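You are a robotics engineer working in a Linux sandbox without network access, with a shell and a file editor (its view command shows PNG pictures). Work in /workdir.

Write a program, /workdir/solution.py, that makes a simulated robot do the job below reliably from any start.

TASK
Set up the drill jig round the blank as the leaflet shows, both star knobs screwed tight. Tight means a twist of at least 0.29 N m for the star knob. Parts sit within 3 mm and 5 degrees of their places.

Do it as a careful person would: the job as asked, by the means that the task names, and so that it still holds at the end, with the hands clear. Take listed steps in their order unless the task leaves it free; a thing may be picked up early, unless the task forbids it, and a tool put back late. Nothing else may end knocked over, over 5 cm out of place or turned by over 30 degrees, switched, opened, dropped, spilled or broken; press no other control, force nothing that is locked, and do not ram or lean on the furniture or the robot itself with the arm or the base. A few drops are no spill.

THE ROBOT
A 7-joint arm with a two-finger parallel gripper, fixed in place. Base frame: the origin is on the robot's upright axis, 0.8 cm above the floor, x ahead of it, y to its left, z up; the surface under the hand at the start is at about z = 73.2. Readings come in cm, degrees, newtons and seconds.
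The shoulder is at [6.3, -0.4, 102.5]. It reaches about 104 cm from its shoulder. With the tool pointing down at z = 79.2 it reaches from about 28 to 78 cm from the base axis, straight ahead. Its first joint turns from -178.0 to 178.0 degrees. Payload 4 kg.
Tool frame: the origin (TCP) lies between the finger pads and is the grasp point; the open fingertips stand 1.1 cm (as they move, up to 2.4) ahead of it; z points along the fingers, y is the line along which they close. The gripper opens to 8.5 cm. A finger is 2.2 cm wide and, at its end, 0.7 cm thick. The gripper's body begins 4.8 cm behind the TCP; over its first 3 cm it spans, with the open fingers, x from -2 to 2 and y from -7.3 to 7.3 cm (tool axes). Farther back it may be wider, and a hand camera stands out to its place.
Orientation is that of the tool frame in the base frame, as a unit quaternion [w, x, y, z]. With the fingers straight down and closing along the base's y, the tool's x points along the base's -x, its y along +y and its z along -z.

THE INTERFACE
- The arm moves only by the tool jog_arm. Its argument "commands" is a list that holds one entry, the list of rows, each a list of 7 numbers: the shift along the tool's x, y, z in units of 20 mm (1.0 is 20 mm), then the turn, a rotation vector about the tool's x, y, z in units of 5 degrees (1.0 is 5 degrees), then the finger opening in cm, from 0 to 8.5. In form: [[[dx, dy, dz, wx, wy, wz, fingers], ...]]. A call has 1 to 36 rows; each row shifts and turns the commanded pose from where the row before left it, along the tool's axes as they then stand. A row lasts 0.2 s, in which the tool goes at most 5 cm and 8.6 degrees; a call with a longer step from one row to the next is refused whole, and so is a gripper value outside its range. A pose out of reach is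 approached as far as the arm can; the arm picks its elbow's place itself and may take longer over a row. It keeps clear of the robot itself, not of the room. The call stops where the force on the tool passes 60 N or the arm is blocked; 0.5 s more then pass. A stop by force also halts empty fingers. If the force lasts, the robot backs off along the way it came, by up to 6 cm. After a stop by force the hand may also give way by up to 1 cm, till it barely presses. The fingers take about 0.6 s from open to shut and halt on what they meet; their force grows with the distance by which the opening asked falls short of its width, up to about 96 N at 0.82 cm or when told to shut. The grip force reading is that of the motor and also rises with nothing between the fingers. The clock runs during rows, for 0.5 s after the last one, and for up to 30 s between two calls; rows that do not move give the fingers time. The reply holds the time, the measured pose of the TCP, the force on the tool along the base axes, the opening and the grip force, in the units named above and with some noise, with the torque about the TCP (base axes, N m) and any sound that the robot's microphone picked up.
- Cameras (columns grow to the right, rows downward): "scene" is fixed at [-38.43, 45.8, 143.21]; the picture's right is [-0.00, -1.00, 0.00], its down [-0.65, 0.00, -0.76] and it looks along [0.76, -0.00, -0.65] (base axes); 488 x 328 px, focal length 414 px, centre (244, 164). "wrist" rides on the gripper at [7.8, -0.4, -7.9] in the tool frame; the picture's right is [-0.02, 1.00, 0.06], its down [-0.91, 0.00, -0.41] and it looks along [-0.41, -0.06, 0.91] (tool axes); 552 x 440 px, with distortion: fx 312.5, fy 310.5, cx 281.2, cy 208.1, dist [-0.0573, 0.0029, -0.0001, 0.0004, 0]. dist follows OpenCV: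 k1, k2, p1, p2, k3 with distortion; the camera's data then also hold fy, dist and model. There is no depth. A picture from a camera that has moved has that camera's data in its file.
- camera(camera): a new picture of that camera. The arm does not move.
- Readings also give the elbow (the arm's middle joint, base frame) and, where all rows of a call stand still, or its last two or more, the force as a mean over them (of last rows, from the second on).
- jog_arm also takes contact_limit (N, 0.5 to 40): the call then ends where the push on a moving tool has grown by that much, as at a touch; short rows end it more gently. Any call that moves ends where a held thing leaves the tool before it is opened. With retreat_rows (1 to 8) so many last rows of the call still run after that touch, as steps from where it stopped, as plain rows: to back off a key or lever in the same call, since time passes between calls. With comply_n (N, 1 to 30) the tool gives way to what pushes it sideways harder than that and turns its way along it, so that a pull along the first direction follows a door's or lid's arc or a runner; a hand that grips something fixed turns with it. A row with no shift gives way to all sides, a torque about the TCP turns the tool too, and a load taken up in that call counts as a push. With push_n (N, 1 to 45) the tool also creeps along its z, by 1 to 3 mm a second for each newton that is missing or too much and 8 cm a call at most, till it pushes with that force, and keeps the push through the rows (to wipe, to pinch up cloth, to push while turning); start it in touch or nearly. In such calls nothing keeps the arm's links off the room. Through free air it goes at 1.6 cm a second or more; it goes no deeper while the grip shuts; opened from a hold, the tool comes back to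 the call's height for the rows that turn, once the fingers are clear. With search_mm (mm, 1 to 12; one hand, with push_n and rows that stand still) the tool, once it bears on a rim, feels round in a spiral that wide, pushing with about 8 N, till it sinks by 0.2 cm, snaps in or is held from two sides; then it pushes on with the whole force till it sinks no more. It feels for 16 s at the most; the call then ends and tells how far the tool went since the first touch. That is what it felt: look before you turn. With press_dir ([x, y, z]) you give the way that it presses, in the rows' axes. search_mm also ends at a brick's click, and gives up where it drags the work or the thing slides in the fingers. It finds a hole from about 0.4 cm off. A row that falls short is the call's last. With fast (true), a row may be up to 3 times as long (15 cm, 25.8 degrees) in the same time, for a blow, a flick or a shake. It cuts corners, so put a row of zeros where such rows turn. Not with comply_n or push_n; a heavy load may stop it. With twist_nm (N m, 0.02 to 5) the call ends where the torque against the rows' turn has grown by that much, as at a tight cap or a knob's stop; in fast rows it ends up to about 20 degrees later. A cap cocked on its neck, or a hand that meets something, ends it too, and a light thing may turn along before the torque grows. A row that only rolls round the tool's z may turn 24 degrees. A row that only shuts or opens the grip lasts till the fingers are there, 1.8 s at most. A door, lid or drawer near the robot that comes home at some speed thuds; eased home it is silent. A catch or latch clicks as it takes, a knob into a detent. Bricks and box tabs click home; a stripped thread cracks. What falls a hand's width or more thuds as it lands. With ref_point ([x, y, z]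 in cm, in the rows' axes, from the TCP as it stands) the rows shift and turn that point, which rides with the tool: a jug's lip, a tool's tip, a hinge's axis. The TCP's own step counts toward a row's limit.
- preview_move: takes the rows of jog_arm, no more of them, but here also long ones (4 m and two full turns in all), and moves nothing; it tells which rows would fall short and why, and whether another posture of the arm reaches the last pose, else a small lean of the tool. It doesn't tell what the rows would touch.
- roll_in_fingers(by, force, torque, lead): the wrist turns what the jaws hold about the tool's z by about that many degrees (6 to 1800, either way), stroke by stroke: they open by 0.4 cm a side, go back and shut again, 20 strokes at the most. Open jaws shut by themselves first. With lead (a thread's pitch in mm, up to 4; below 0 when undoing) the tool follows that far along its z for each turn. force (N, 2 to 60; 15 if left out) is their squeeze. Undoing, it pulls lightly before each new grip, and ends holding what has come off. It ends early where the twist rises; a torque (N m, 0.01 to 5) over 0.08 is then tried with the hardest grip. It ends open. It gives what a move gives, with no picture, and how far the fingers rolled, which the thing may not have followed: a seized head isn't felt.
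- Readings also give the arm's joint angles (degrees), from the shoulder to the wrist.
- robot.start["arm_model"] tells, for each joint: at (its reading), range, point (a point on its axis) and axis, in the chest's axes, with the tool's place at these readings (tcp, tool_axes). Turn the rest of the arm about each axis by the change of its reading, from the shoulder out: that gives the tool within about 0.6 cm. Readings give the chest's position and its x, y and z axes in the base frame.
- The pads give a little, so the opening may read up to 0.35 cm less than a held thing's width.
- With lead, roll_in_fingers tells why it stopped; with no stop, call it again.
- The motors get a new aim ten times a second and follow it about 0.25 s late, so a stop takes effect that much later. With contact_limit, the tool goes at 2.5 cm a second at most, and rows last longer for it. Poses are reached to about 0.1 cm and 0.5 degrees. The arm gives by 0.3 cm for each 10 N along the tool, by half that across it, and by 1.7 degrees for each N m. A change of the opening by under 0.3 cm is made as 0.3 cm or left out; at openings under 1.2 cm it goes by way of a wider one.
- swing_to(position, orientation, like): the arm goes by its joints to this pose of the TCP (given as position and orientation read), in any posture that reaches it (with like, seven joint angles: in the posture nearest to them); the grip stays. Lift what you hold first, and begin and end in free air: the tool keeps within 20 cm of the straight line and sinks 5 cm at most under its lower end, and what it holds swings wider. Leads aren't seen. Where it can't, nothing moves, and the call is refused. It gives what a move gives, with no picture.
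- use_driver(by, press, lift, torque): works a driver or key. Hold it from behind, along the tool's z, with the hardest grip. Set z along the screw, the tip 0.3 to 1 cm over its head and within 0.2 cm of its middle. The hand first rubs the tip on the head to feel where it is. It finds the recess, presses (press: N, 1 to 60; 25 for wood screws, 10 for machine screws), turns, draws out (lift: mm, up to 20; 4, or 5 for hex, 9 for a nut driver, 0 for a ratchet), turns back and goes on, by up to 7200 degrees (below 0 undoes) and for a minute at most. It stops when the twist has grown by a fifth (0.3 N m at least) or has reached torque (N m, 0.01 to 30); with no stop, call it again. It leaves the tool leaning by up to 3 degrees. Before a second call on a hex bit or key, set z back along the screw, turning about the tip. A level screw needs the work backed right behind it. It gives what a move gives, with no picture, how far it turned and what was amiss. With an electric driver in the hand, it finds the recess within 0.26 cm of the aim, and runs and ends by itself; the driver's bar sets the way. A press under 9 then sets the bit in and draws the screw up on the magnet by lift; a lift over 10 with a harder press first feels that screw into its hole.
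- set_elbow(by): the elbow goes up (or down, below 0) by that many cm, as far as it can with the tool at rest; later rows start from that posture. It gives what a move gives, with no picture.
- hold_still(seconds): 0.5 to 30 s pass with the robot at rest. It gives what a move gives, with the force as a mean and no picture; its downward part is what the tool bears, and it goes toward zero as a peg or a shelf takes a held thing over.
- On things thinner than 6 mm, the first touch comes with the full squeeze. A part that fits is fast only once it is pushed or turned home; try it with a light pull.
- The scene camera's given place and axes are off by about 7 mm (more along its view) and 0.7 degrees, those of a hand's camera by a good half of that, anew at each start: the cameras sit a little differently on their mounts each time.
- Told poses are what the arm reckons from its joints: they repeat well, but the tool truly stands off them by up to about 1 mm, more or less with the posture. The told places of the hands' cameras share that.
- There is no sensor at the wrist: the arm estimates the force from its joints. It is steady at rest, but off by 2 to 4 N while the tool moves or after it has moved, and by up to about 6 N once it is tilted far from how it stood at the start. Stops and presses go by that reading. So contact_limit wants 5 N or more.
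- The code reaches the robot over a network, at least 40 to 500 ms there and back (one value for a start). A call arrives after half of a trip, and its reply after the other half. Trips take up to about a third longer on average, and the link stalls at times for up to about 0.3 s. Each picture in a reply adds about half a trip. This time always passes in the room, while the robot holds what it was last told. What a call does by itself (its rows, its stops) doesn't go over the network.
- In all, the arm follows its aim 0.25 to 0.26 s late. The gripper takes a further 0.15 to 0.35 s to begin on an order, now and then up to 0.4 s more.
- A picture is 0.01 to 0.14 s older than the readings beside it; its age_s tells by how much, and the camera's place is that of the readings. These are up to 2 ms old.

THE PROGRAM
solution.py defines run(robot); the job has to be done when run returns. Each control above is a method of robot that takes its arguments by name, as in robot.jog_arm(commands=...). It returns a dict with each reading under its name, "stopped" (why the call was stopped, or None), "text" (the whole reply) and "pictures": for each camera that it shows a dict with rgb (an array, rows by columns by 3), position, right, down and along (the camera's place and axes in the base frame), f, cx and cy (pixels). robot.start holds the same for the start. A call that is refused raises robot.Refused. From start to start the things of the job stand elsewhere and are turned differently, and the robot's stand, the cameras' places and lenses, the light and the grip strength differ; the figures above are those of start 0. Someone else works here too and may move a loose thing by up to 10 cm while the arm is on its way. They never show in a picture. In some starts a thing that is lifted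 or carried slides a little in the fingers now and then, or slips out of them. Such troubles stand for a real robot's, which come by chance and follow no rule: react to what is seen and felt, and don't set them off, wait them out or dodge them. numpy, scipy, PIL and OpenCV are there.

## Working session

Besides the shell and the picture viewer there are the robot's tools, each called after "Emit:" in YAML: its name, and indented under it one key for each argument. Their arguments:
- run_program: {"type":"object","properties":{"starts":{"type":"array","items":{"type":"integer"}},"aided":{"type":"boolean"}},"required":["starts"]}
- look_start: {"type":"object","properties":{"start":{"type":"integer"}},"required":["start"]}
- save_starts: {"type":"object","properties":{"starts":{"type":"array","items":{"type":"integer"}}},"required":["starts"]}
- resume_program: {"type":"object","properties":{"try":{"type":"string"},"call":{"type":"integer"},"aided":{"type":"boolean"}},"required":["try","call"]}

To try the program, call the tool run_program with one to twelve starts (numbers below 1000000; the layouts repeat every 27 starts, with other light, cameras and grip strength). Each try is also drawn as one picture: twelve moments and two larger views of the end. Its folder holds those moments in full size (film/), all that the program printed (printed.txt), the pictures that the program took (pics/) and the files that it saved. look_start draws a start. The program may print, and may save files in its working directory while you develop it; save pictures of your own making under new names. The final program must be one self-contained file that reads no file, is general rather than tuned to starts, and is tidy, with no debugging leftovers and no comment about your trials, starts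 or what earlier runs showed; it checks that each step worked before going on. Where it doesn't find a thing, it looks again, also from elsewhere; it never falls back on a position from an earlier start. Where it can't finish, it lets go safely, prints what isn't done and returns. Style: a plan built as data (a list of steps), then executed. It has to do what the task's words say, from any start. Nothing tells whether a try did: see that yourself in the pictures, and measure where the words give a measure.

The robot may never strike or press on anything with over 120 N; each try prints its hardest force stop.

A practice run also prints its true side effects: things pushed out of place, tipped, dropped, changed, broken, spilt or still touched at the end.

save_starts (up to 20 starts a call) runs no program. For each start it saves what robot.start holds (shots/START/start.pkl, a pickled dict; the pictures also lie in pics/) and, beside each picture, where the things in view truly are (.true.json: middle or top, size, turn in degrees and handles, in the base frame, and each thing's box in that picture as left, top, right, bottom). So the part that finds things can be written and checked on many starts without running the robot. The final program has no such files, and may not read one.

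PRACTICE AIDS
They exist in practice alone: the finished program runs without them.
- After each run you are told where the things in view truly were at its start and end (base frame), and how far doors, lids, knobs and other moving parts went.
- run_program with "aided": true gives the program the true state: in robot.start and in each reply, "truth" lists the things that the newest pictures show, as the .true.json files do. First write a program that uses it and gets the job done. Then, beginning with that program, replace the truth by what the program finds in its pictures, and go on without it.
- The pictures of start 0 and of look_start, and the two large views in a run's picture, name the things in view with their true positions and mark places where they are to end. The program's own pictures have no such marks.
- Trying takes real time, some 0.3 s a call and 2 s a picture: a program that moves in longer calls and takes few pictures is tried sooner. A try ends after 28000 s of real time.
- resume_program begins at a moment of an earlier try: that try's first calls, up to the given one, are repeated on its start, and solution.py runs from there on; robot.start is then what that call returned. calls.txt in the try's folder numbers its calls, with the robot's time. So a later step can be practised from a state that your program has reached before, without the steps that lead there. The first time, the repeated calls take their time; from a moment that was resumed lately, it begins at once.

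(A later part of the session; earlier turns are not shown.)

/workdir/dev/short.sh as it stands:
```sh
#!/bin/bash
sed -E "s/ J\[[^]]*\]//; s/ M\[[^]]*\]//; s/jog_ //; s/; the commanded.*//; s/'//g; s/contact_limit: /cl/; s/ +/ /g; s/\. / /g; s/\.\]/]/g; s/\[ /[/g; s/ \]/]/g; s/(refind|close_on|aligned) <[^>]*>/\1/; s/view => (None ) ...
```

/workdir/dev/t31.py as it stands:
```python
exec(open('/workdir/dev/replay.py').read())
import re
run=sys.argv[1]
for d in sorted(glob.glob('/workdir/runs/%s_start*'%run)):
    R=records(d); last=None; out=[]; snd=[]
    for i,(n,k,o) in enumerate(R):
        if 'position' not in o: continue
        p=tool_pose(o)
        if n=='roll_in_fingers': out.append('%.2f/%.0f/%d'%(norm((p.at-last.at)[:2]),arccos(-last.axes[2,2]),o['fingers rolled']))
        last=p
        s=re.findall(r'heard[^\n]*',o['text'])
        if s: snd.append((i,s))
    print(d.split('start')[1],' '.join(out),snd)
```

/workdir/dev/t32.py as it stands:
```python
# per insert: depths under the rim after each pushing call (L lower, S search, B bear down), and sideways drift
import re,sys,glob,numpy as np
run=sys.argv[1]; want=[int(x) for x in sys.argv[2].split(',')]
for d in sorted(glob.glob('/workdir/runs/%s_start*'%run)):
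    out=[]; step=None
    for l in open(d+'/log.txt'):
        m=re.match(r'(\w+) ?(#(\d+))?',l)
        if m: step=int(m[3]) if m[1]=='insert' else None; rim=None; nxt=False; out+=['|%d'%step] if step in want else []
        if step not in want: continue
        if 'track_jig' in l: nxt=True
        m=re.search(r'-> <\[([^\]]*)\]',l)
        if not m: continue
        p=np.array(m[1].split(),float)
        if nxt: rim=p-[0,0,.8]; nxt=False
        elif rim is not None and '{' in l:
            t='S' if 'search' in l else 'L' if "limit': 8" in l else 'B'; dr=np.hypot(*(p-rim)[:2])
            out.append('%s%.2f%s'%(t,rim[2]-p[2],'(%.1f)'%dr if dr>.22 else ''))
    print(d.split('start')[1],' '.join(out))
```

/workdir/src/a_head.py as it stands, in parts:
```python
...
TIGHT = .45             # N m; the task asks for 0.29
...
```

Emit:
run_program:
  starts: [4,14,22,8,23,18,0,1,2,3,6,7]
  aided: true

```text
start 4: the program ran to its end; ended at 851 s after 313 calls; force stops 0; side effects: none; picture: runs/014_start4/film.png
truly, at the start (base frame, cm): jig base middle [56.3, 22.6, 78.6], turned -79.0 degrees; locating pin middle [39.0, 28.7, 76.5], turned 47.0 degrees; rest button middle [48.9, -10.9, 76.0], turned -22.0 degrees; locating pin middle [33.2, 36.9, 76.5], turned 113.0 degrees; rest button middle [66.3, 18.7, 76.0], turned 83.0 degrees; aluminium blank middle [54.3, 0.8, 75.4], turned -97.0 degrees; bush plate middle [44.6, 17.7, 76.4], turned 88.0 degrees; gold drill bush middle [46.7, -1.7, 76.0], turned -146.0 degrees; black drill bush middle [58.8, 48.3, 76.0], turned -48.0 degrees; black drill bush middle [64.9, 25.2, 76.0], turned 37.0 degrees; gold drill bush middle [43.8, 41.8, 76.0], turned -145.0 degrees; spacer middle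 [61.7, 2.3, 76.3], turned 93.0 degrees; thick washer middle [56.9, 40.8, 76.4], turned -163.0 degrees; spacer middle [54.8, 54.7, 76.3], turned -102.0 degrees; thick washer middle [48.6, 38.3, 76.4], turned 10.0 degrees; star knob middle [44.5, 48.8, 76.4], turned 64.0 degrees
truly, at the end (base frame, cm): jig base middle [55.9, 22.4, 78.6], turned -80.0 degrees; locating pin middle [66.3, -3.7, 76.5], turned 87.0 degrees; rest button middle [57.7, 22.8, 76.7], turned 19.0 degrees; locating pin middle [56.4, 15.9, 77.7], turned -159.0 degrees; rest button middle [54.2, 22.2, 76.7], turned 39.0 degrees; aluminium blank middle [54.3, 0.8, 75.4], turned -97.0 degrees; bush plate middle [44.6, 17.7, 76.4], turned 88.0 degrees; gold drill bush middle [46.7, -1.7, 76.0], turned -146.0 degrees; black drill bush middle [58.8, 48.3, 76.0], turned -48.0 degrees; black drill bush middle [64.9, 25.2, 76.0], turned 37.0 degrees; gold drill bush middle [43.8, 41.8, 76.0], turned -145.0 degrees; spacer middle [61.7, 2.3, 76.3], turned 93.0 degrees; thick washer middle [56.9, 40.8, 76.4], turned -163.0 degrees; spacer middle [54.8, 54.7, 76.3], turned -102.0 degrees; thick washer middle [48.6, 38.3, 76.4], turned 10.0 degrees; star knob middle [44.5, 48.8, 76.4], turned 64.0 degrees
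Picture 3 of the leaflet: the arm stopped in row 1: the held thing left the tool; the commanded pose is now the measured one.
Picture 3 of the leaflet: the locating pin is not where it was.
Picture 3 of the leaflet: the fingers met something on their way to the locating pin.
Picture 3 of the leaflet: the fingers met something on their way to the locating pin.
Picture 3 of the leaflet: the fingers met something on their way to the locating pin.
Picture 3 of the leaflet: the locating pin is +0.8 cm off its height.
Stopped. Not fitted: locating pin, locating pin, blank, spacer, spacer, bush plate, gold bush, gold bush, black bush, black bush, washer, washer, star knob, star knob

start 14: the program ran to its end; ended at 1388 s after 454 calls; force stops 0; side effects: none; picture: runs/014_start14/film.png
truly, at the start (base frame, cm): jig base middle [36.4, 63.3, 77.5], turned -44.0 degrees; locating pin middle [21.9, 64.5, 75.6], turned 9.0 degrees; rest button middle [42.0, 43.8, 75.1], turned 91.0 degrees; locating pin middle [36.1, 36.6, 75.6], turned 163.0 degrees; rest button middle [23.6, 74.4, 75.1], turned 56.0 degrees; aluminium blank middle [14.0, 76.6, 74.6], turned -28.0 degrees; bush plate middle [27.8, 46.4, 75.8], turned 141.0 degrees; gold drill bush middle [52.3, 30.7, 75.1], turned 151.0 degrees; black drill bush middle [45.2, 35.3, 75.1], turned 62.0 degrees; black drill bush middle [11.8, 65.3, 75.1], turned -161.0 degrees; gold drill bush middle [16.3, 87.0, 75.1], turned -43.0 degrees; spacer middle [38.0, 46.5, 75.5], turned -32.0 degrees; thick washer middle [47.9, 41.6, 75.7], turned -31.0 degrees; spacer middle [57.2, 51.6, 75.5], turned -173.0 degrees; thick washer middle [54.9, 36.6, 75.7], turned 134.0 degrees; star knob middle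 [7.5, 70.1, 75.5], turned 88.0 degrees
truly, at the end (base frame, cm): jig base middle [34.0, 60.9, 77.5], turned -51.0 degrees; rest button middle [35.3, 61.9, 75.8], turned 101.0 degrees; aluminium blank middle [34.0, 60.8, 77.6], turned -51.0 degrees; bush plate middle [34.0, 60.9, 79.1], turned 129.0 degrees; gold drill bush middle [31.5, 64.0, 79.5], turned 164.0 degrees; black drill bush middle [33.2, 62.0, 79.5], turned -157.0 degrees; black drill bush middle [34.9, 59.9, 79.5], turned -106.0 degrees; gold drill bush middle [36.6, 57.8, 79.5], turned -112.0 degrees; spacer middle [39.5, 54.3, 77.2], turned 42.0 degrees; thick washer middle [39.5, 54.2, 79.8], turned -17.0 degrees; thick washer middle [28.6, 67.6, 79.8], turned 179.0 degrees; star knob middle [28.6, 67.6, 81.6], turned 110.0 degrees; star knob middle [39.5, 54.3, 81.6], turned 161.0 degrees; drill jig leaflet middle [47.4, 77.2, 88.1], turned -36.0 degrees; plate rest middle [26.0, 47.5, 74.7], turned -33.0 degrees; pin rail middle [6.8, 62.1, 74.7], turned -36.0 degrees
Picture 4 of the leaflet: the blank is +0.3 cm off its height.
Picture 7 of the leaflet: the black bush left the fingers.
Picture 9 of the leaflet: the jig is not where it was.
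Picture 9 of the leaflet: the jig is not where it was.
Picture 9 of the leaflet: no star knob is in sight.
The jig is set up and both knobs are tight.

start 22: the program ran to its end; ended at 1713 s after 690 calls; force stops 0; side effects: none; picture: runs/014_start22/film.png
truly, at the start (base frame, cm): jig base middle [47.0, 50.8, 77.4], turned 121.0 degrees; locating pin middle [16.3, 66.4, 75.5], turned -75.0 degrees; rest button middle [59.4, 33.9, 75.0], turned 82.0 degrees; locating pin middle [23.3, 48.7, 75.5], turned -149.0 degrees; rest button middle [44.8, 37.5, 75.0], turned -76.0 degrees; aluminium blank middle [27.8, 75.3, 74.4], turned -46.0 degrees; bush plate middle [37.0, 33.4, 75.6], turned -54.0 degrees; gold drill bush middle [27.3, 58.4, 75.0], turned -17.0 degrees; black drill bush middle [21.0, 60.7, 75.0], turned -10.0 degrees; black drill bush middle [47.9, 24.7, 75.0], turned 129.0 degrees; gold drill bush middle [37.3, 66.7, 75.0], turned 46.0 degrees; spacer middle [21.5, 65.7, 75.3], turned -143.0 degrees; thick washer middle [50.4, 28.7, 75.6], turned -40.0 degrees; spacer middle [70.5, 37.9, 75.3], turned -58.0 degrees; thick washer middle [57.5, 25.5, 75.6], turned 169.0 degrees; star knob middle [28.5, 48.4, 75.4], turned -30.0 degrees
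truly, at the end (base frame, cm): jig base middle [46.7, 49.6, 77.4], turned 117.0 degrees; aluminium blank middle [46.8, 49.7, 77.9], turned -63.0 degrees; bush plate middle [46.7, 49.6, 79.3], turned -63.0 degrees; gold drill bush middle [44.8, 53.3, 80.0], turned -16.0 degrees; black drill bush middle [21.0, 60.7, 75.0], turned -10.0 degrees; black drill bush middle [47.9, 24.7, 75.0], turned 129.0 degrees; gold drill bush middle [48.6, 46.0, 79.7], turned 24.0 degrees; spacer middle [42.6, 57.5, 77.1], turned -105.0 degrees; thick washer middle [50.4, 28.7, 75.6], turned -40.0 degrees; thick washer middle [57.5, 25.5, 75.6], turned 169.0 degrees; star knob middle [28.5, 48.4, 75.4], turned -30.0 degrees; star knob middle [50.1, 19.8, 75.4], turned -20.0 degrees; drill jig leaflet middle [57.4, 66.7, 88.0], turned -46.0 degrees; plate rest middle [37.1, 36.0, 74.5], turned -61.0 degrees; washer pegs middle [54.0, 27.2, 74.8], turned -25.0 degrees; pin rail middle [14.0, 58.1, 75.6], turned -52.0 degrees
Picture 3 of the leaflet: the jig is not where it was.
Picture 3 of the leaflet: the locating pin is not where it was.
Picture 4 of the leaflet: the blank is +0.6 cm off its height.
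Picture 4 of the leaflet: the blank is +0.6 cm off its height.
Picture 4 of the leaflet: the blank is +0.6 cm off its height.
Picture 7 of the leaflet: the gold bush is +0.4 cm off its height.
Picture 7 of the leaflet: the gold bush is +0.5 cm off its height.
Picture 7 of the leaflet: the gold bush is +0.4 cm off its height.
Picture 7 of the leaflet: the gold bush is +0.5 cm off its height.
Picture 7 of the leaflet: the gold bush is +0.5 cm off its height.
Picture 7 of the leaflet: the gold bush is +0.5 cm off its height.
Stopped. Not fitted: gold bush, black bush, black bush, washer, washer, star knob, star knob

start 8: the program ran to its end; ended at 1579 s after 487 calls; force stops 0; side effects: none; picture: runs/014_start8/film.png
truly, at the start (base frame, cm): jig base middle [47.1, 42.1, 78.4], turned -38.0 degrees; locating pin middle [23.6, 37.3, 76.2], turned 53.0 degrees; rest button middle [32.5, 67.6, 75.7], turned 143.0 degrees; locating pin middle [45.3, 29.6, 76.2], turned -134.0 degrees; rest button middle [20.6, 42.0, 75.7], turned 161.0 degrees; aluminium blank middle [29.3, 56.9, 75.1], turned -57.0 degrees; bush plate middle [35.4, 30.9, 76.1], turned 119.0 degrees; gold drill bush middle [56.4, 29.7, 75.7], turned 85.0 degrees; black drill bush middle [48.4, 51.1, 75.7], turned -148.0 degrees; black drill bush middle [23.3, 53.7, 75.7], turned 133.0 degrees; gold drill bush middle [28.8, 47.1, 75.7], turned -132.0 degrees; spacer middle [51.9, 14.0, 76.1], turned 27.0 degrees; thick washer middle [55.7, 20.0, 76.3], turned -61.0 degrees; spacer middle [48.4, 23.8, 76.1], turned -138.0 degrees; thick washer middle [59.3, 13.1, 76.3], turned 142.0 degrees; star knob middle [42.9, 69.7, 76.2], turned -129.0 degrees
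truly, at the end (base frame, cm): jig base middle [46.9, 41.7, 78.4], turned -39.0 degrees; aluminium blank middle [47.0, 41.9, 78.5], turned 141.0 degrees; bush plate middle [46.9, 41.8, 80.1], turned -39.0 degrees; gold drill bush middle [50.3, 38.9, 80.6], turned 166.0 degrees; black drill bush middle [48.0, 40.8, 80.6], turned 102.0 degrees; black drill bush middle [45.7, 42.7, 80.6], turned 51.0 degrees; gold drill bush middle [43.3, 44.6, 80.6], turned -123.0 degrees; spacer middle [39.3, 47.8, 78.0], turned 141.0 degrees; thick washer middle [39.4, 47.8, 80.9], turned 54.0 degrees; star knob middle [54.4, 35.7, 82.9], turned 135.0 degrees; star knob middle [39.3, 47.8, 82.9], turned -52.0 degrees; plate rest middle [34.9, 33.1, 75.0], turned -49.0 degrees; drill jig leaflet middle [63.7, 54.9, 87.3], turned -47.0 degrees; pin rail middle [18.7, 50.8, 75.2], turned -49.0 degrees; washer pegs middle [57.3, 16.5, 75.4], turned -62.0 degrees
Picture 2 of the leaflet: the rest button is not where it was.
Picture 3 of the leaflet: the locating pin is +0.3 cm off its height.
Picture 5 of the leaflet: the spacer left the fingers.
Picture 8 of the leaflet: the washer left the fingers.
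Picture 9 of the leaflet: the star knob left the fingers.
The jig is set up and both knobs are tight.

start 23: the program ran to its end; ended at 1169 s after 391 calls; force stops 0; side effects: none; picture: runs/014_start23/film.png
truly, at the start (base frame, cm): jig base middle [43.2, 48.6, 78.2], turned -54.0 degrees; locating pin middle [36.1, 42.5, 76.2], turned 168.0 degrees; rest button middle [48.4, 19.9, 75.7], turned -19.0 degrees; locating pin middle [24.1, 73.6, 76.2], turned 166.0 degrees; rest button middle [19.1, 70.3, 75.7], turned 26.0 degrees; aluminium blank middle [30.5, 73.1, 75.1], turned -63.0 degrees; bush plate middle [33.9, 33.2, 76.1], turned 125.0 degrees; gold drill bush middle [28.3, 65.4, 75.7], turned 178.0 degrees; black drill bush middle [58.9, 37.9, 75.7], turned 113.0 degrees; black drill bush middle [22.2, 45.2, 75.7], turned -22.0 degrees; gold drill bush middle [43.5, 61.5, 75.7], turned -59.0 degrees; spacer middle [25.2, 60.0, 76.0], turned -153.0 degrees; thick washer middle [54.9, 29.8, 76.3], turned 122.0 degrees; spacer middle [28.2, 52.2, 76.0], turned 126.0 degrees; thick washer middle [57.1, 21.8, 76.3], turned 84.0 degrees; star knob middle [54.6, 46.9, 76.1], turned 127.0 degrees
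truly, at the end (base frame, cm): jig base middle [43.2, 48.6, 78.2], turned -54.0 degrees; locating pin middle [46.7, 44.0, 77.2], turned -140.0 degrees; rest button middle [41.7, 47.6, 76.4], turned 12.0 degrees; locating pin middle [32.7, 47.2, 76.2], turned -28.0 degrees; rest button middle [44.6, 49.6, 76.4], turned -3.0 degrees; aluminium blank middle [30.5, 73.1, 75.1], turned -63.0 degrees; bush plate middle [33.9, 33.2, 76.1], turned 125.0 degrees; black drill bush middle [58.9, 37.9, 75.7], turned 113.0 degrees; black drill bush middle [22.2, 45.2, 75.7], turned -22.0 degrees; gold drill bush middle [43.5, 61.5, 75.7], turned -59.0 degrees; spacer middle [25.2, 60.0, 76.0], turned -153.0 degrees; thick washer middle [54.9, 29.8, 76.3], turned 122.0 degrees; spacer middle [28.2, 52.2, 76.0], turned 126.0 degrees; thick washer middle [57.1, 21.8, 76.3], turned 84.0 degrees; star knob middle [54.6, 46.9, 76.1], turned 127.0 degrees; star knob middle [41.0, 36.9, 76.1], turned 134.0 degrees
Picture 3 of the leaflet: the arm stopped in row 1: the held thing left the tool; the commanded pose is now the measured one.
Picture 3 of the leaflet: the arm stopped in row 1: the held thing left the tool; the commanded pose is now the measured one.
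Picture 3 of the leaflet: the arm stopped in row 1: the held thing left the tool; the commanded pose is now the measured one.
Picture 3 of the leaflet: the locating pin is not where it was.
Picture 3 of the leaflet: the locating pin is +0.5 cm off its height.
Picture 3 of the leaflet: there is no free spot for the locating pin.
Picture 3 of the leaflet: there is no free spot for the locating pin.
Picture 3 of the leaflet: there is no free spot for the locating pin.
Picture 3 of the leaflet: there is no free spot for the locating pin.
Stopped. Not fitted: locating pin, blank, spacer, spacer, bush plate, gold bush, gold bush, black bush, black bush, washer, washer, star knob, star knob

start 18: the program ran to its end; ended at 1721 s after 442 calls; force stops 0; side effects: none; picture: runs/014_start18/film.png
truly, at the start (base frame, cm): jig base middle [43.5, 42.3, 78.0], turned -62.0 degrees; locating pin middle [17.1, 46.1, 75.9], turned 86.0 degrees; rest button middle [37.2, 58.3, 75.4], turned 68.0 degrees; locating pin middle [60.6, 29.9, 75.9], turned -53.0 degrees; rest button middle [45.6, 10.2, 75.4], turned -90.0 degrees; aluminium blank middle [27.9, 65.0, 74.8], turned -50.0 degrees; bush plate middle [27.5, 35.9, 75.8], turned 125.0 degrees; gold drill bush middle [38.6, 68.9, 75.4], turned 11.0 degrees; black drill bush middle [49.3, 48.8, 75.4], turned -166.0 degrees; black drill bush middle [27.0, 47.0, 75.4], turned 68.0 degrees; gold drill bush middle [30.1, 43.4, 75.4], turned 42.0 degrees; spacer middle [35.4, 38.7, 75.7], turned -60.0 degrees; thick washer middle [47.3, 19.1, 76.0], turned -22.0 degrees; spacer middle [21.2, 60.5, 75.7], turned 82.0 degrees; thick washer middle [53.9, 13.5, 76.0], turned -27.0 degrees; star knob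 middle [62.2, 21.7, 75.8], turned 21.0 degrees
truly, at the end (base frame, cm): jig base middle [43.5, 42.3, 78.0], turned -62.0 degrees; rest button middle [45.2, 43.2, 76.1], turned -57.0 degrees; aluminium blank middle [43.5, 42.3, 78.0], turned -62.0 degrees; bush plate middle [43.5, 42.4, 79.8], turned 118.0 degrees; gold drill bush middle [41.5, 46.3, 80.3], turned 33.0 degrees; black drill bush middle [44.2, 41.1, 80.3], turned -145.0 degrees; black drill bush middle [42.8, 43.7, 80.3], turned 163.0 degrees; gold drill bush middle [45.7, 38.4, 80.3], turned 4.0 degrees; thick washer middle [48.1, 33.8, 80.6], turned 12.0 degrees; spacer middle [39.0, 50.9, 77.7], turned 118.0 degrees; thick washer middle [39.0, 50.9, 80.6], turned 7.0 degrees; star knob middle [39.0, 50.8, 82.6], turned -172.0 degrees; star knob middle [48.0, 33.8, 82.6], turned -140.0 degrees; drill jig leaflet middle [59.9, 54.7, 86.8], turned -54.0 degrees; plate rest middle [29.9, 34.3, 74.7], turned -53.0 degrees; pin rail middle [16.3, 54.8, 74.8], turned -55.0 degrees
Picture 9 of the leaflet: the star knob does not go in.
Picture 9 of the leaflet: the star knob does not go in.
The jig is set up and both knobs are tight.

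start 0: the program ran to its end; ended at 794 s after 314 calls; force stops 0; side effects: none; picture: runs/014_start0/film.png
truly, at the start (base frame, cm): jig base middle [42.3, 53.0, 76.7], turned -41.0 degrees; locating pin middle [69.6, 44.5, 74.8], turned -61.0 degrees; rest button middle [5.5, 62.1, 74.3], turned 57.0 degrees; locating pin middle [27.7, 57.7, 74.8], turned -15.0 degrees; rest button middle [56.0, 45.5, 74.3], turned -102.0 degrees; aluminium blank middle [15.4, 72.7, 73.8], turned 39.0 degrees; bush plate middle [36.2, 44.5, 74.9], turned 138.0 degrees; gold drill bush middle [26.8, 63.6, 74.3], turned -7.0 degrees; black drill bush middle [44.7, 30.4, 74.3], turned 65.0 degrees; black drill bush middle [49.2, 31.2, 74.3], turned 178.0 degrees; gold drill bush middle [41.7, 63.1, 74.3], turned 85.0 degrees; spacer middle [41.2, 66.6, 74.7], turned -61.0 degrees; thick washer middle [51.3, 39.3, 75.0], turned 126.0 degrees; spacer middle [19.1, 64.9, 74.7], turned -161.0 degrees; thick washer middle [55.8, 32.2, 75.0], turned -77.0 degrees; star knob middle [28.1, 69.0, 74.7], turned -165.0 degrees
truly, at the end (base frame, cm): jig base middle [42.3, 53.0, 76.7], turned -41.0 degrees; locating pin middle [46.3, 49.7, 75.7], turned -116.0 degrees; aluminium blank middle [42.4, 53.2, 76.8], turned 139.0 degrees; bush plate middle [36.2, 44.5, 74.9], turned 138.0 degrees; gold drill bush middle [26.8, 63.6, 74.3], turned -7.0 degrees; black drill bush middle [44.7, 30.4, 74.3], turned 65.0 degrees; black drill bush middle [49.2, 31.2, 74.3], turned 178.0 degrees; gold drill bush middle [41.7, 63.1, 74.3], turned 85.0 degrees; spacer middle [49.7, 49.2, 76.3], turned -155.0 degrees; thick washer middle [51.3, 39.3, 75.0], turned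 126.0 degrees; spacer middle [19.1, 64.9, 74.7], turned -161.0 degrees; thick washer middle [55.8, 32.2, 75.0], turned -77.0 degrees; star knob middle [28.1, 69.0, 74.7], turned -165.0 degrees; star knob middle [62.4, 37.2, 74.7], turned 142.0 degrees; washer pegs middle [53.6, 35.8, 74.2], turned -57.0 degrees; plate rest middle [35.9, 43.3, 73.8], turned -59.0 degrees
Picture 3 of the leaflet: the locating pin left the fingers.
Picture 5 of the leaflet: the spacer left the fingers.
Picture 5 of the leaflet: the arm fell short of its goal.
Picture 5 of the leaflet: the arm fell short of its goal.
Picture 5 of the leaflet: the fingers met something on their way to the spacer.
Picture 5 of the leaflet: the fingers met something on their way to the spacer.
Picture 5 of the leaflet: the arm fell short of its goal.
Stopped. Not fitted: spacer, spacer, bush plate, gold bush, gold bush, black bush, black bush, washer, washer, star knob, star knob

start 1: the program ran to its end; ended at 1593 s after 510 calls; force stops 0; side effects: none; picture: runs/014_start1/film.png
truly, at the start (base frame, cm): jig base middle [43.3, 42.0, 78.8], turned -34.0 degrees; locating pin middle [19.6, 55.8, 76.7], turned -147.0 degrees; rest button middle [8.2, 48.9, 76.2], turned 41.0 degrees; locating pin middle [38.8, 57.4, 76.7], turned 134.0 degrees; rest button middle [43.5, 32.0, 76.2], turned -40.0 degrees; aluminium blank middle [58.7, 24.3, 75.6], turned -38.0 degrees; bush plate middle [36.6, 30.4, 76.6], turned -41.0 degrees; gold drill bush middle [67.2, 18.8, 76.2], turned -5.0 degrees; black drill bush middle [53.4, 15.8, 76.2], turned -45.0 degrees; black drill bush middle [28.6, 56.9, 76.2], turned 87.0 degrees; gold drill bush middle [25.8, 53.8, 76.2], turned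 45.0 degrees; spacer middle [22.5, 63.8, 76.5], turned 45.0 degrees; thick washer middle [34.5, 61.0, 76.6], turned -44.0 degrees; spacer middle [22.1, 59.2, 76.5], turned -154.0 degrees; thick washer middle [28.0, 66.8, 76.6], turned 126.0 degrees; star knob middle [59.6, 35.8, 76.6], turned 139.0 degrees
truly, at the end (base frame, cm): jig base middle [43.3, 42.0, 78.8], turned -34.0 degrees; aluminium blank middle [43.4, 42.0, 78.8], turned -34.0 degrees; bush plate middle [43.3, 42.0, 80.6], turned -34.0 degrees; gold drill bush middle [39.6, 44.5, 81.1], turned 36.0 degrees; black drill bush middle [42.0, 42.9, 81.1], turned -90.0 degrees; black drill bush middle [44.6, 41.2, 81.1], turned -42.0 degrees; gold drill bush middle [47.0, 39.4, 81.1], turned 24.0 degrees; spacer middle [35.3, 47.4, 78.5], turned 130.0 degrees; thick washer middle [51.3, 36.6, 81.4], turned -87.0 degrees; thick washer middle [35.3, 47.5, 81.4], turned 171.0 degrees; star knob middle [51.3, 36.5, 83.4], turned -22.0 degrees; star knob middle [35.3, 47.4, 83.4], turned -63.0 degrees; pin rail middle [19.4, 48.0, 75.6], turned -44.0 degrees; washer pegs middle [31.2, 63.9, 75.8], turned 139.0 degrees; plate rest middle [36.6, 30.4, 75.5], turned -41.0 degrees; drill jig leaflet middle [59.0, 57.0, 88.8], turned -45.0 degrees
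Picture 3 of the leaflet: the arm stopped in row 1: the held thing left the tool; the commanded pose is now the measured one.
Picture 3 of the leaflet: the arm stopped in row 1: the held thing left the tool; the commanded pose is now the measured one.
Picture 5 of the leaflet: the spacer left the fingers.
Picture 5 of the leaflet: the spacer left the fingers.
Picture 7 of the leaflet: the black bush left the fingers.
Picture 7 of the leaflet: the black bush left the fingers.
Picture 8 of the leaflet: the washer left the fingers.
The jig is set up and both knobs are tight.

start 2: the program ran to its end; ended at 1677 s after 626 calls; force stops 0; side effects: none; picture: runs/014_start2/film.png
truly, at the start (base frame, cm): jig base middle [33.9, 54.3, 78.0], turned -47.0 degrees; locating pin middle [7.6, 76.2, 76.0], turned -172.0 degrees; rest button middle [41.8, 28.6, 75.4], turned -97.0 degrees; locating pin middle [16.1, 77.3, 76.0], turned -96.0 degrees; rest button middle [-4.0, 57.4, 75.4], turned 132.0 degrees; aluminium blank middle [46.5, 36.9, 74.9], turned 157.0 degrees; bush plate middle [21.4, 40.7, 75.9], turned 159.0 degrees; gold drill bush middle [14.7, 58.3, 75.4], turned -42.0 degrees; black drill bush middle [51.1, 43.9, 75.4], turned -33.0 degrees; black drill bush middle [11.5, 61.8, 75.4], turned -8.0 degrees; gold drill bush middle [20.1, 54.3, 75.4], turned -144.0 degrees; spacer middle [30.0, 45.7, 75.8], turned 52.0 degrees; thick washer middle [15.0, 65.8, 75.9], turned 136.0 degrees; spacer middle [35.0, 31.2, 75.8], turned 47.0 degrees; thick washer middle [9.4, 71.5, 75.9], turned -55.0 degrees; star knob middle [46.5, 23.8, 75.9], turned 35.0 degrees
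truly, at the end (base frame, cm): jig base middle [33.9, 54.4, 78.0], turned -47.0 degrees; rest button middle [35.2, 55.6, 76.2], turned 140.0 degrees; aluminium blank middle [33.9, 54.4, 78.5], turned -47.0 degrees; bush plate middle [34.0, 54.4, 80.0], turned 133.0 degrees; gold drill bush middle [31.1, 57.6, 80.7], turned 32.0 degrees; black drill bush middle [51.1, 43.9, 75.4], turned -33.0 degrees; black drill bush middle [11.5, 61.8, 75.4], turned -8.0 degrees; gold drill bush middle [36.9, 51.2, 80.4], turned -159.0 degrees; thick washer middle [15.0, 65.8, 75.9], turned 136.0 degrees; thick washer middle [9.4, 71.5, 75.9], turned -55.0 degrees; star knob middle [46.5, 23.8, 75.9], turned 35.0 degrees; star knob middle [6.9, 61.1, 75.9], turned -4.0 degrees; drill jig leaflet middle [44.7, 69.7, 88.6], turned -37.0 degrees; plate rest middle [22.2, 41.7, 74.8], turned -26.0 degrees; washer pegs middle [12.2, 68.6, 75.1], turned 133.0 degrees; pin rail middle [3.7, 55.6, 74.9], turned -37.0 degrees
Picture 3 of the leaflet: the arm stopped in row 1: the held thing left the tool; the commanded pose is now the measured one.
Picture 3 of the leaflet: the locating pin left the fingers.
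Picture 4 of the leaflet: the blank does not go in.
Picture 5 of the leaflet: the spacer left the fingers.
Picture 5 of the leaflet: the spacer left the fingers.
Picture 7 of the leaflet: the gold bush left the fingers.
Picture 7 of the leaflet: the gold bush is +0.5 cm off its height.
Picture 7 of the leaflet: the gold bush is +0.5 cm off its height.
Picture 7 of the leaflet: the gold bush is +0.5 cm off its height.
Picture 7 of the leaflet: the gold bush is +0.5 cm off its height.
Picture 7 of the leaflet: the gold bush is +0.5 cm off its height.
Stopped. Not fitted: gold bush, black bush, black bush, washer, washer, star knob, star knob

start 3: the program ran to its end; ended at 536 s after 213 calls; force stops 0; side effects: none; picture: runs/014_start3/film.png
truly, at the start (base frame, cm): jig base middle [33.3, 50.5, 77.5], turned -22.0 degrees; locating pin middle [5.7, 69.6, 75.6], turned 81.0 degrees; rest button middle [4.7, 51.6, 75.1], turned -20.0 degrees; locating pin middle [12.5, 59.3, 75.6], turned 26.0 degrees; rest button middle [4.4, 64.6, 75.1], turned 172.0 degrees; aluminium blank middle [16.7, 69.6, 74.6], turned -54.0 degrees; bush plate middle [25.1, 40.1, 75.7], turned -15.0 degrees; gold drill bush middle [29.5, 64.6, 75.1], turned -137.0 degrees; black drill bush middle [10.2, 62.1, 75.1], turned 76.0 degrees; black drill bush middle [34.0, 32.0, 75.1], turned 159.0 degrees; gold drill bush middle [16.4, 49.7, 75.1], turned 81.0 degrees; spacer middle [42.3, 55.9, 75.4], turned 66.0 degrees; thick washer middle [46.3, 32.8, 75.7], turned 110.0 degrees; spacer middle [18.0, 55.6, 75.4], turned -108.0 degrees; thick washer middle [51.0, 27.1, 75.7], turned -42.0 degrees; star knob middle [34.4, 62.4, 75.5], turned -19.0 degrees
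truly, at the end (base frame, cm): jig base middle [33.4, 50.5, 77.5], turned -22.0 degrees; locating pin middle [33.2, 61.2, 74.8], turned 44.0 degrees; rest button middle [32.7, 49.0, 75.8], turned -57.0 degrees; locating pin middle [38.4, 48.5, 76.3], turned -80.0 degrees; rest button middle [34.0, 52.0, 75.8], turned -177.0 degrees; aluminium blank middle [16.7, 69.6, 74.6], turned -54.0 degrees; bush plate middle [25.1, 40.1, 75.7], turned -15.0 degrees; gold drill bush middle [29.5, 64.6, 75.1], turned -137.0 degrees; black drill bush middle [10.2, 62.1, 75.1], turned 76.0 degrees; black drill bush middle [34.0, 32.0, 75.1], turned 159.0 degrees; gold drill bush middle [16.4, 49.7, 75.1], turned 81.0 degrees; spacer middle [42.3, 55.9, 75.4], turned 66.0 degrees; thick washer middle [46.3, 32.8, 75.7], turned 110.0 degrees; spacer middle [18.0, 55.6, 75.4], turned -108.0 degrees; thick washer middle [51.0, 27.1, 75.7], turned -42.0 degrees; star knob middle [34.6, 62.6, 75.6], turned -19.0 degrees
Picture 3 of the leaflet: the locating pin left the fingers.
Picture 3 of the leaflet: no locating pin is in sight.
Picture 3 of the leaflet: no locating pin is in sight.
Picture 3 of the leaflet: no locating pin is in sight.
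Picture 3 of the leaflet: no locating pin is in sight.
Picture 3 of the leaflet: no locating pin is in sight.
Stopped. Not fitted: locating pin, blank, spacer, spacer, bush plate, gold bush, gold bush, black bush, black bush, washer, washer, star knob, star knob

start 6: the program ran to its end; ended at 664 s after 261 calls; force stops 0; side effects: dj pin1 on the floor; picture: runs/014_start6/film.png
truly, at the start (base frame, cm): jig base middle [37.2, 42.5, 78.5], turned 152.0 degrees; locating pin middle [4.5, 46.7, 76.5], turned -108.0 degrees; rest button middle [11.6, 51.0, 76.0], turned -157.0 degrees; locating pin middle [16.2, 66.9, 76.5], turned 129.0 degrees; rest button middle [24.8, 50.1, 76.0], turned -75.0 degrees; aluminium blank middle [21.6, 58.2, 75.4], turned -142.0 degrees; bush plate middle [27.9, 29.0, 76.5], turned 148.0 degrees; gold drill bush middle [33.9, 56.9, 76.0], turned 147.0 degrees; black drill bush middle [47.6, 16.6, 76.0], turned 177.0 degrees; black drill bush middle [17.0, 73.5, 76.0], turned -74.0 degrees; gold drill bush middle [11.8, 56.9, 76.0], turned 38.0 degrees; spacer middle [49.4, 34.0, 76.3], turned 6.0 degrees; thick washer middle [50.2, 24.4, 76.6], turned 97.0 degrees; spacer middle [16.4, 49.7, 76.3], turned -118.0 degrees; thick washer middle [53.8, 17.5, 76.6], turned -64.0 degrees; star knob middle [68.8, 37.4, 76.4], turned 170.0 degrees
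truly, at the end (base frame, cm): jig base middle [37.2, 42.4, 78.5], turned 152.0 degrees; locating pin middle [13.3, 30.8, 1.7], turned -52.0 degrees; rest button middle [37.9, 44.0, 76.7], turned -161.0 degrees; locating pin middle [42.1, 39.7, 77.5], turned 29.0 degrees; rest button middle [36.3, 41.0, 76.7], turned -151.0 degrees; aluminium blank middle [21.6, 58.2, 75.4], turned -142.0 degrees; bush plate middle [27.9, 29.0, 76.5], turned 148.0 degrees; gold drill bush middle [33.9, 56.9, 76.0], turned 147.0 degrees; black drill bush middle [47.6, 16.6, 76.0], turned 177.0 degrees; black drill bush middle [17.0, 73.5, 76.0], turned -74.0 degrees; gold drill bush middle [11.8, 56.9, 76.0], turned 38.0 degrees; spacer middle [49.4, 34.0, 76.3], turned 6.0 degrees; thick washer middle [50.2, 24.4, 76.6], turned 97.0 degrees; spacer middle [16.4, 49.7, 76.3], turned -118.0 degrees; thick washer middle [53.8, 17.5, 76.6], turned -64.0 degrees; star knob middle [68.8, 37.4, 76.4], turned 170.0 degrees
Picture 3 of the leaflet: the locating pin left the fingers.
Picture 3 of the leaflet: no locating pin is in sight.
Picture 3 of the leaflet: no locating pin is in sight.
Picture 3 of the leaflet: no locating pin is in sight.
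Picture 3 of the leaflet: no locating pin is in sight.
Picture 3 of the leaflet: no locating pin is in sight.
Stopped. Not fitted: locating pin, blank, spacer, spacer, bush plate, gold bush, gold bush, black bush, black bush, washer, washer, star knob, star knob

start 7: the program ran to its end; ended at 1508 s after 516 calls; force stops 0; side effects: none; picture: runs/014_start7/film.png
truly, at the start (base frame, cm): jig base middle [53.6, 38.6, 77.5], turned -72.0 degrees; locating pin middle [37.8, 60.2, 75.5], turned -163.0 degrees; rest button middle [24.1, 45.3, 75.0], turned -134.0 degrees; locating pin middle [58.0, 24.1, 75.5], turned 4.0 degrees; rest button middle [68.8, 13.6, 75.0], turned 25.0 degrees; aluminium blank middle [36.7, 66.7, 74.5], turned -168.0 degrees; bush plate middle [42.2, 25.0, 75.7], turned 118.0 degrees; gold drill bush middle [42.3, 43.7, 75.0], turned -150.0 degrees; black drill bush middle [48.5, 68.9, 75.0], turned -81.0 degrees; black drill bush middle [42.1, 39.2, 75.0], turned -80.0 degrees; gold drill bush middle [43.0, 58.1, 75.0], turned 52.0 degrees; spacer middle [38.3, 52.5, 75.4], turned -122.0 degrees; thick washer middle [55.7, 14.8, 75.6], turned -63.0 degrees; spacer middle [49.1, 29.0, 75.4], turned -151.0 degrees; thick washer middle [60.9, 9.4, 75.6], turned 111.0 degrees; star knob middle [54.5, 2.1, 75.4], turned 42.0 degrees
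truly, at the end (base frame, cm): jig base middle [54.5, 38.9, 77.5], turned -67.0 degrees; aluminium blank middle [54.5, 38.9, 77.5], turned -67.0 degrees; bush plate middle [54.5, 38.9, 79.1], turned 113.0 degrees; gold drill bush middle [56.1, 35.1, 79.5], turned -164.0 degrees; black drill bush middle [54.0, 40.2, 79.5], turned -29.0 degrees; black drill bush middle [55.0, 37.6, 79.5], turned -16.0 degrees; gold drill bush middle [52.9, 42.7, 79.5], turned 56.0 degrees; thick washer middle [58.0, 30.8, 79.8], turned -51.0 degrees; spacer middle [58.0, 30.9, 77.1], turned -78.0 degrees; thick washer middle [51.1, 47.0, 79.8], turned 149.0 degrees; star knob middle [51.1, 47.0, 81.6], turned -154.0 degrees; star knob middle [57.9, 30.8, 81.6], turned 43.0 degrees; drill jig leaflet middle [70.1, 49.8, 88.0], turned -60.0 degrees; plate rest middle [40.8, 27.2, 74.6], turned -54.0 degrees; pin rail middle [28.8, 51.6, 74.5], turned -55.0 degrees; washer pegs middle [58.2, 12.2, 74.8], turned -46.0 degrees
Picture 2 of the leaflet: the rest button left the fingers.
Picture 2 of the leaflet: the rest button left the fingers.
Picture 5 of the leaflet: the spacer left the fingers.
Picture 9 of the leaflet: the star knob left the fingers.
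Picture 9 of the leaflet: the arm fell short of its goal.
The jig is set up and both knobs are tight.
```

```bash
cd /workdir; n=$(grep -n "insert #2" runs/014_start23/log.txt | head -1 | cut -d: -f1); sed -n "$n,+50p" runs/014_start23/log.txt | dev/short.sh | grep -vE "^ <|^ [0-9]+ pic| g8.5 ->|set_ n1|survey" | cut -c1-150 | head -40; python3 dev/t32.py 014 2,3;  for s in 4 14 22 8 23 18 0 1 2 3 6 7; do echo -n "$s: "; grep -E "^  press #[23]:" runs/014_start$s/log.txt | sed -E 's/.*#([0-9]+):.*=> ([-0-9.]+) .*err \[ *([-0-9.]+) +([-0-9.]+) +([-0-9.]+) *\] tilt ([0-9]+).*/\1:\2|\5|\6/' | tr '\n' ' '; echo; done
```

```text
insert #2:pin
 62 t133 n11 g0.0 -> <[46.6 43.92 81.24] [110.52 -0.12 -0.22]> F[-1 -0 1] op1.82/66 
 see_held <pin [-0.08 0.01 3.96] y56.5 t179.8 m0.66><pin [46.65 43.85 77.28] y54.1 t0.2 m0.66>ERR [0.05 -0.06 -0.02] tilt 1 yaw -138.0
 track_<base [43.18 48.53 74.47] y126.3 t0.0 m0.94> ERR [-0.02 -0.07 -0.03] tilt 0 yaw -54.0
 64 t134 n1 g0.0 -> <[46.52 43.93 81.09] [110.52 -0.12 -0.22]> F[-1 0 1] op1.82/66 
 65 t137 n14 g0.0 {cl8} -> <[46.61 43.97 80.06] [110.52 -0.12 -0.22]> F[-1 0 2] op1.82/66 as was asked
 66 t140 n11 g0.0 {cl14} -> <[46.62 43.98 79.84] [110.52 -0.12 -0.22]> F[-1 1 2] op1.82/66 as was asked
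 67 t142 n14 g0.0 {cl14} -> <[46.61 43.98 79.84] [110.52 -0.15 -0.38]> F[-0 1 2] op1.82/66 as was asked
 68 t143 n1 g2.9 -> <[46.51 43.99 79.82] [110.52 -0.06 -0.32]> F[-1 0 2] op2.89/0 
 69 t144 n2 g2.9 -> <[46.67 43.8 81.67] [110.52 -0.54 0.18]> F[-0 0 -1] op2.89/0 
 70 t145 n1 g1.5 -> <[46.66 43.81 81.57] [110.52 -0.54 0.18]> F[-1 0 -0] op1.48/0 
 71 t150 n28 g1.5 {cl25} -> <[46.81 43.98 80.35] [110.36 -0.19 -0.13]> F[-2 -1 3] op1.48/0 as was asked
 72 t151 n1 g1.5 -> <[46.35 43.73 80.68] [110.94 -0.1 0.35]> F[-0 0 -1] op1.48/0 
 73 t157 n31 g1.5 {cl40} -> <[46.69 43.96 80.28] [110.62 -0.07 -1.3]> F[-4 -2 3] op1.48/6 as was asked
 74 t158 n1 g1.5 -> <[46.68 43.95 80.68] [110.62 0.16 -0.03]> F[-2 1 -1] op1.60/0 stopped in row 1: the held thing left the tool
PRINT Picture 3 of the leaflet: the arm stopped in row 1: the held thing left the tool
let_go
 75 t160 n6 g1.5 -> <[46.72 43.94 92.53] [110.62 0.22 -0.12]> F[-1 -1 -1] op1.60/0 
 inspect <pin [46.63 44.02 75.66] y-0.0 t3.8 m0.80> => <pin [46.83 44.12 79.16] y77.0 t173.2 m0.79> ERR [0.08 -0.01 3.56] tilt 6 yaw -139.0
0 |2 L0.23 B0.23 S0.58 B0.67(0.2) B-0.05 B0.01 |3 |3 L0.15 B0.16 S0.73 B0.85 B0.23 B0.25
1 |2 L0.20 B0.41 B0.41 B0.03 B0.20(0.3) |3 L0.33 B0.51 B0.77 B0.18
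14 |2 L0.23 B0.24 S0.47(0.3) B0.48(0.3) B-0.10 B0.13 |3 L0.26 B0.53 B0.54 B0.08 B0.06 B0.20(0.2) B0.15
18 |2 L0.37 B1.03 B1.35 B0.07 B0.07(0.2) |3 L0.52 B1.00 B1.46 B0.22 B0.22
2 |2 L0.10 B0.37 B0.37 B-0.16(0.4) B-0.15(0.4) |3 |3 L1.04 B1.05 B1.07 B0.33 B0.33
22 |2 L0.22 B0.22 S0.33(0.6) B0.33(0.6) |2 L0.31 B0.49 B0.49 B-0.07 B0.01 B0.01 B0.05 B0.01 B0.08 |3 L0.93 B0.93 B0.96 B0.29(0.2) B0.28(0.3)
23 |2 L0.23 B0.45 B0.45 B-0.06(0.3) B0.01 |3 L0.30 B0.50 B0.50 B-0.25 B-0.18 B-0.15 B-0.20(0.3) B-0.14(0.3) B-0.17
3 |2 L0.39 B0.50 B0.51 B0.07 B0.18 |3
4 |2 L0.32 B0.45 B0.46 B0.10(0.5) B0.00(0.3) B-0.04(0.3) |2 L0.22 B0.23 S0.83 B1.55 B1.54 B1.55 B-0.54 B-0.52(0.4) B-0.54 B-0.53
6 |2 L0.18 B0.18 S0.55 B0.66 B-0.06 B-0.01 |3
7 |2 L0.21 B0.21 S0.66 B0.71 B-0.09 B0.24 |3 L0.47 B0.73 B1.11 B0.38 B0.37
8 |2 L0.24 B0.48 B0.48 B-0.09 B-0.10(0.3) B-0.11 B-0.08 B-0.07 B-0.04 |3 L0.27 B0.52 B0.52 B-0.12 B-0.03(0.4) B-0.02 B0.06(0.3)
4: 2:0.28|-0.43|13 2:-1.27|-0.33|23 2:0.80|-0.13|39 2:0.81|-0.13|39 
14: 2:0.08|-0.12|5 3:0.28|-0.42|4 3:0.19|-0.42|4 
22: 2:0.26|-0.24|7 2:0.22|-0.24|7 2:0.19|-0.24|7 3:-0.03|-0.04|180 
8: 2:0.35|-0.27|7 2:0.33|-0.17|7 2:0.29|-0.17|7 2:0.25|-0.17|7 2:0.21|-0.17|6 2:0.17|-0.07|6 3:0.27|-0.17|7 3:0.18|-0.17|7 
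23: 2:0.12|-0.2|5 3:0.47|-0.3|13 3:0.49|-0.3|12 3:0.46|-0.3|12 
18: 2:0.05|-0.13|0 3:0.03|-0.13|0 
0: 2:0.16|-0.26|7 3:-0.00|-0.06|5 
1: 2:-0.04|-0.03|5 3:-0.23|-0.03|3 
2: 2:0.05|-0.12|5 3:-0.01|-0.22|180 
3: 2:0.10|-0.02|2 
6: 2:0.20|-0.26|6 
7: 2:-0.04|-0.05|5 3:-0.08|-0.05|0 
```

```bash
cd /workdir && cat > dev/knob.sh <<'EOF'
#!/bin/bash
# knob.sh run start pattern lines
f=/workdir/runs/$1_start$2/log.txt; n=$(grep -n "$3" $f | head -1 | cut -d: -f1)
tail -n +$n $f | sed -E "s/ J\[[^]]*\]//; s/jog_ //; s/; the commanded.*//; s/'//g; s/contact_limit: /cl/; s/ +/ /g; s/\. / /g; s/\.\]/]/g; s/\[ /[/g; s/ \]/]/g; s/view => (None )?//; s/TRUE [a-z ]* err/ERR/; s/by: 1080, force: 20, //; s/, lead: 1.5//; s/, ref_point[^}]*//; s/the twist at the wrist rose to the torque asked for/TIGHT/; s/ as was asked/ STOP/; s/star //g" | grep -vE "^ <|^ [0-9]+ pic| g8.5 ->|^tighten" | cut -c1-150 | head -$4
EOF
chmod +x dev/knob.sh; dev/knob.sh 014 18 "insert #14" 18;  grep -E "start_thread" runs/014_start*/log.txt | awk '{print substr($1,15,2) $4}' | tr '\n' ' '; echo; dev/knob.sh 014 18 "STAIR" 60 | grep -E "STAIR|roll"; python3 dev/t31.py 014
```

```text
insert #14:knob
 235 t503 n15 g0.0 -> <[48.06 33.65 86.75] [37.92 -0.25 0.33]> F[2 -1 3] M[0.24 0.29 0.02] op4.20/46 
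 see_held <knob [-0.19 -0.01 3.92] y-19.7 t179.9 m0.49><knob [47.88 33.55 82.83] y57.6 t0.3 m0.49>ERR [-0.21 -0.26 2.53] tilt 0 yaw 12.0
 track_jig <jig base [43.46 42.26 74.02] y117.9 t0.0 m1.00> ERR [-0.04 -0.04 -0.08] tilt 0 yaw -62.0
 237 t504 n1 g0.0 -> <[48.15 33.83 86.56] [37.92 -0.03 0.25]> F[0 -1 2] M[0.15 0.01 -0.03] op4.20/47 
 238 t507 n14 g0.0 {cl8} -> <[48.15 33.81 85.72] [37.92 0.26 0.4]> F[-0 -0 3] M[0.12 -0.04 0.19] op4.15/45 STOP
 239 t510 n8 g0.0 {push_n: 8} -> <[48.1 33.63 85.73] [-42.09 0.11 0.04]> F[-0 -1 8] M[0.02 0.24 0.17] op4.15/45 
 240 t511 n1 g0.0 -> <[48.1 33.62 85.73] [-42.09 -0 0]> F[1 -1 5] M[0.07 0.22 0.16] op4.15/45 
 241 t514 n16 g0.0 {cl5} -> <[48.09 33.59 86.51] [-41.94 -0.04 0.11]> F[0 -0 3] M[0.03 0.05 -0.11] op4.15/45 
 start_thread => False 
 242 t516 n1 g0.0 -> <[48.08 33.58 86.84] [-41.94 -0 0]> F[2 -1 1] M[0.05 0.46 -0.17] op4.15/45 
 see_held <knob [-0.24 -0.03 3.92] y-18.2 t179.9 m0.42><knob [47.92 33.76 82.92] y-23.7 t0.1 m0.42>ERR [-0.08 -0.03 2.62] tilt 0 yaw 12.0
 track_jig <jig base [43.49 42.29 74.02] y117.8 t0.0 m1.00> ERR [-0.01 -0.01 -0.08] tilt 0 yaw -62.0
 244 t517 n1 g0.0 -> <[48.22 33.6 86.52] [-41.94 -0.11 -0.04]> F[2 -2 1] M[0.34 0.24 0.08] op4.15/45 
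 245 t520 n13 g0.0 {cl8} -> <[48.21 33.56 85.8] [-41.94 -0 0]> F[0 -2 4] M[0.33 0.08 0.05] op4.15/44 STOP
 246 t522 n8 g0.0 {push_n: 8} -> <[47.98 33.56 85.83] [-122.36 -0.4 0.22]> F[3 -1 5] M[-0.03 0.28 0.05] op4.15/45 
 247 t523 n1 g0.0 -> <[47.92 33.55 85.82] [-122.1 -0.36 0.07]> F[2 -1 5] M[0.04 0.39 0.05] op4.15/45 
 248 t527 n16 g0.0 {cl5} -> <[47.85 33.59 86.56] [-122 -0.3 0.17]> F[2 0 -0] M[0.09 0.23 -0.07] op4.15/45 
1/True 1/True 14True 14True 18False 18False 18False 18False 18False 18False 18False 18False 18False 18False 18True 18True 7/False 7/False 7/True 7/True 8/True 8/True 
STAIR 0.12 [(jig base, -62.0, [43.5, 42.3, 78.0]), (knob, -115.0, [39.0, 50.8, 82.6])]
 404 t1197 roll n1 g0.0 {torque: 0.2} -> <[38.96 50.72 84.85] [-63.7 0.02 -0.25]> F[1 -1 3] M[0.05 0.18 0.08] op6.31/0 TIGHT 1.0 
STAIR 0.2 [(jig base, -62.0, [43.5, 42.3, 78.0]), (knob, -120.0, [39.0, 50.8, 82.6])]
 407 t1211 roll n1 g0.0 {torque: 0.29} -> <[38.95 50.72 84.84] [-73.07 -0.05 -0.32]> F[2 -1 3] M[0.35 0.34 0.04] op6.31/0 TIGHT 1.0 
STAIR 0.29 [(jig base, -62.0, [43.5, 42.3, 78.0]), (knob, -129.0, [39.0, 50.8, 82.6])]
 410 t1224 roll n1 g0.0 {torque: 0.45} -> <[38.96 50.67 84.89] [-74.89 -0.09 -0.07]> F[1 -1 2] M[0.19 0.22 -0.03] op6.31/0 TIGHT 1.0 
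STAIR 0.45 [(jig base, -62.0, [43.5, 42.3, 78.0]), (knob, -129.0, [39.0, 50.8, 82.6])]
 413 t1238 roll n1 g0.0 {torque: 0.45} -> <[38.95 50.74 84.84] [-76.93 -0.22 -0.46]> F[1 -2 2] M[0.2 0.07 -0.02] op6.28/0 TIGHT 1.0 
STAIR 0.45 [(jig base, -62.0, [43.5, 42.3, 78.0]), (knob, -125.0, [39.0, 50.8, 82.6])]
 416 t1252 roll n1 g0.0 {torque: 0.6} -> <[38.96 50.58 84.94] [-85.22 -0.01 -0.16]> F[2 -2 1] M[0.36 0.23 0.18] op6.24/0 TIGHT 1.0 
STAIR 0.6 [(jig base, -62.0, [43.5, 42.3, 78.0]), (knob, -131.0, [39.0, 50.8, 82.6])]
 419 t1266 roll n1 g0.0 {torque: 0.8} -> <[38.93 50.75 84.83] [-91.7 0 -0.16]> F[0 -1 3] M[0.12 -0.03 -0.09] op6.12/0 TIGHT 1.0 
STAIR 0.8 [(jig base, -62.0, [43.5, 42.3, 78.0]), (knob, -138.0, [39.0, 50.8, 82.6])]
 422 t1280 roll n1 g0.0 {torque: 1.0} -> <[38.93 50.76 84.9] [-100.23 -0.25 0.06]> F[1 -2 1] M[0.29 0.11 0.12] op6.12/0 TIGHT 1.0 
STAIR 1.0 [(jig base, -62.0, [43.5, 42.3, 78.0]), (knob, -145.0, [39.0, 50.8, 82.6])]
 425 t1344 roll n1 g0.0 {torque: 1.3} -> <[38.98 50.87 84.66] [-121.02 0.1 -0.06]> F[1 -1 2] M[0.25 0.2 0.01] op6.12/0 561.0 
 427 t1396 roll n1 g0.0 {torque: 1.3} -> <[38.95 50.79 84.64] [-6.77 -0.67 -0.27]> F[1 -2 4] M[0.26 0.1 0.03] op6.31/0 TIGHT 237.0 
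STAIR 1.3 [(jig base, -62.0, [43.5, 42.3, 78.0]), (knob, -156.0, [39.0, 50.8, 82.6])]
 430 t1457 roll n1 g0.0 {torque: 1.7} -> <[38.87 50.78 85.17] [-5.16 0.21 0.47]> F[1 -0 2] M[-0.02 0.06 -0.05] op6.31/0 542.0 
 432 t1521 roll n1 g0.0 {torque: 1.7} -> <[38.96 50.84 84.69] [-121.69 -0.47 -0.13]> F[-0 -2 2] M[0.28 0.06 -0.02] op6.31/0 480.0 
 434 t1591 roll n1 g0.0 {torque: 1.7} -> <[38.91 50.82 84.66] [-48.41 -0.51 0.02]> F[3 -2 3] M[0.41 0.33 -0.04] op6.12/0 it turns too hard, or the str
 436 t1671 roll n1 g0.0 {torque: 1.7} -> <[38.9 50.82 84.58] [-17.83 -0.11 -0.02]> F[1 -4 2] M[0.63 0.08 0] op6.31/0 it turns too hard, or the strokes
 438 t1717 roll n1 g0.0 {torque: 1.7} -> <[38.96 50.8 84.7] [18.3 0.11 -0.02]> F[2 -1 3] M[0.1 0.31 -0.09] op6.28/0 TIGHT 125.0 
STAIR 1.7 [(jig base, -62.0, [43.5, 42.3, 78.0]), (knob, -172.0, [39.0, 50.8, 82.6])]
0  []
1 0.12/0/830 0.04/0/710 0.03/0/720 0.07/0/244 0.07/0/830 0.03/0/720 0.15/0/720 0.09/0/225 []
14 0.05/0/810 0.02/0/720 0.13/0/476 0.91/3/790 0.58/2/720 0.76/1/501 0.47/0/26 0.08/0/1 []
18 0.12/0/830 0.11/0/720 0.12/0/372 0.05/0/830 0.13/0/720 0.09/0/311 0.08/0/1 0.01/0/1 0.05/0/1 0.07/0/1 0.02/0/1 0.17/0/1 0.11/0/1 0.24/0/561 0.10/0/237 0.13/0/542 0.13/0/480 0.07/0/434 0.03/0/464 0.05/0/125 []
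2  []
22  []
23  []
3  []
4  []
6  [(83, ['heard: thud, thud']), (84, ['heard: thud'])]
7 0.24/0/720 0.07/0/710 0.07/0/720 0.09/0/224 0.06/0/820 0.11/0/710 0.09/0/720 0.10/0/70 []
8 0.10/0/820 0.15/0/720 0.10/0/720 0.43/0/275 0.09/0/830 0.04/0/720 0.12/0/720 0.13/0/244 []
```

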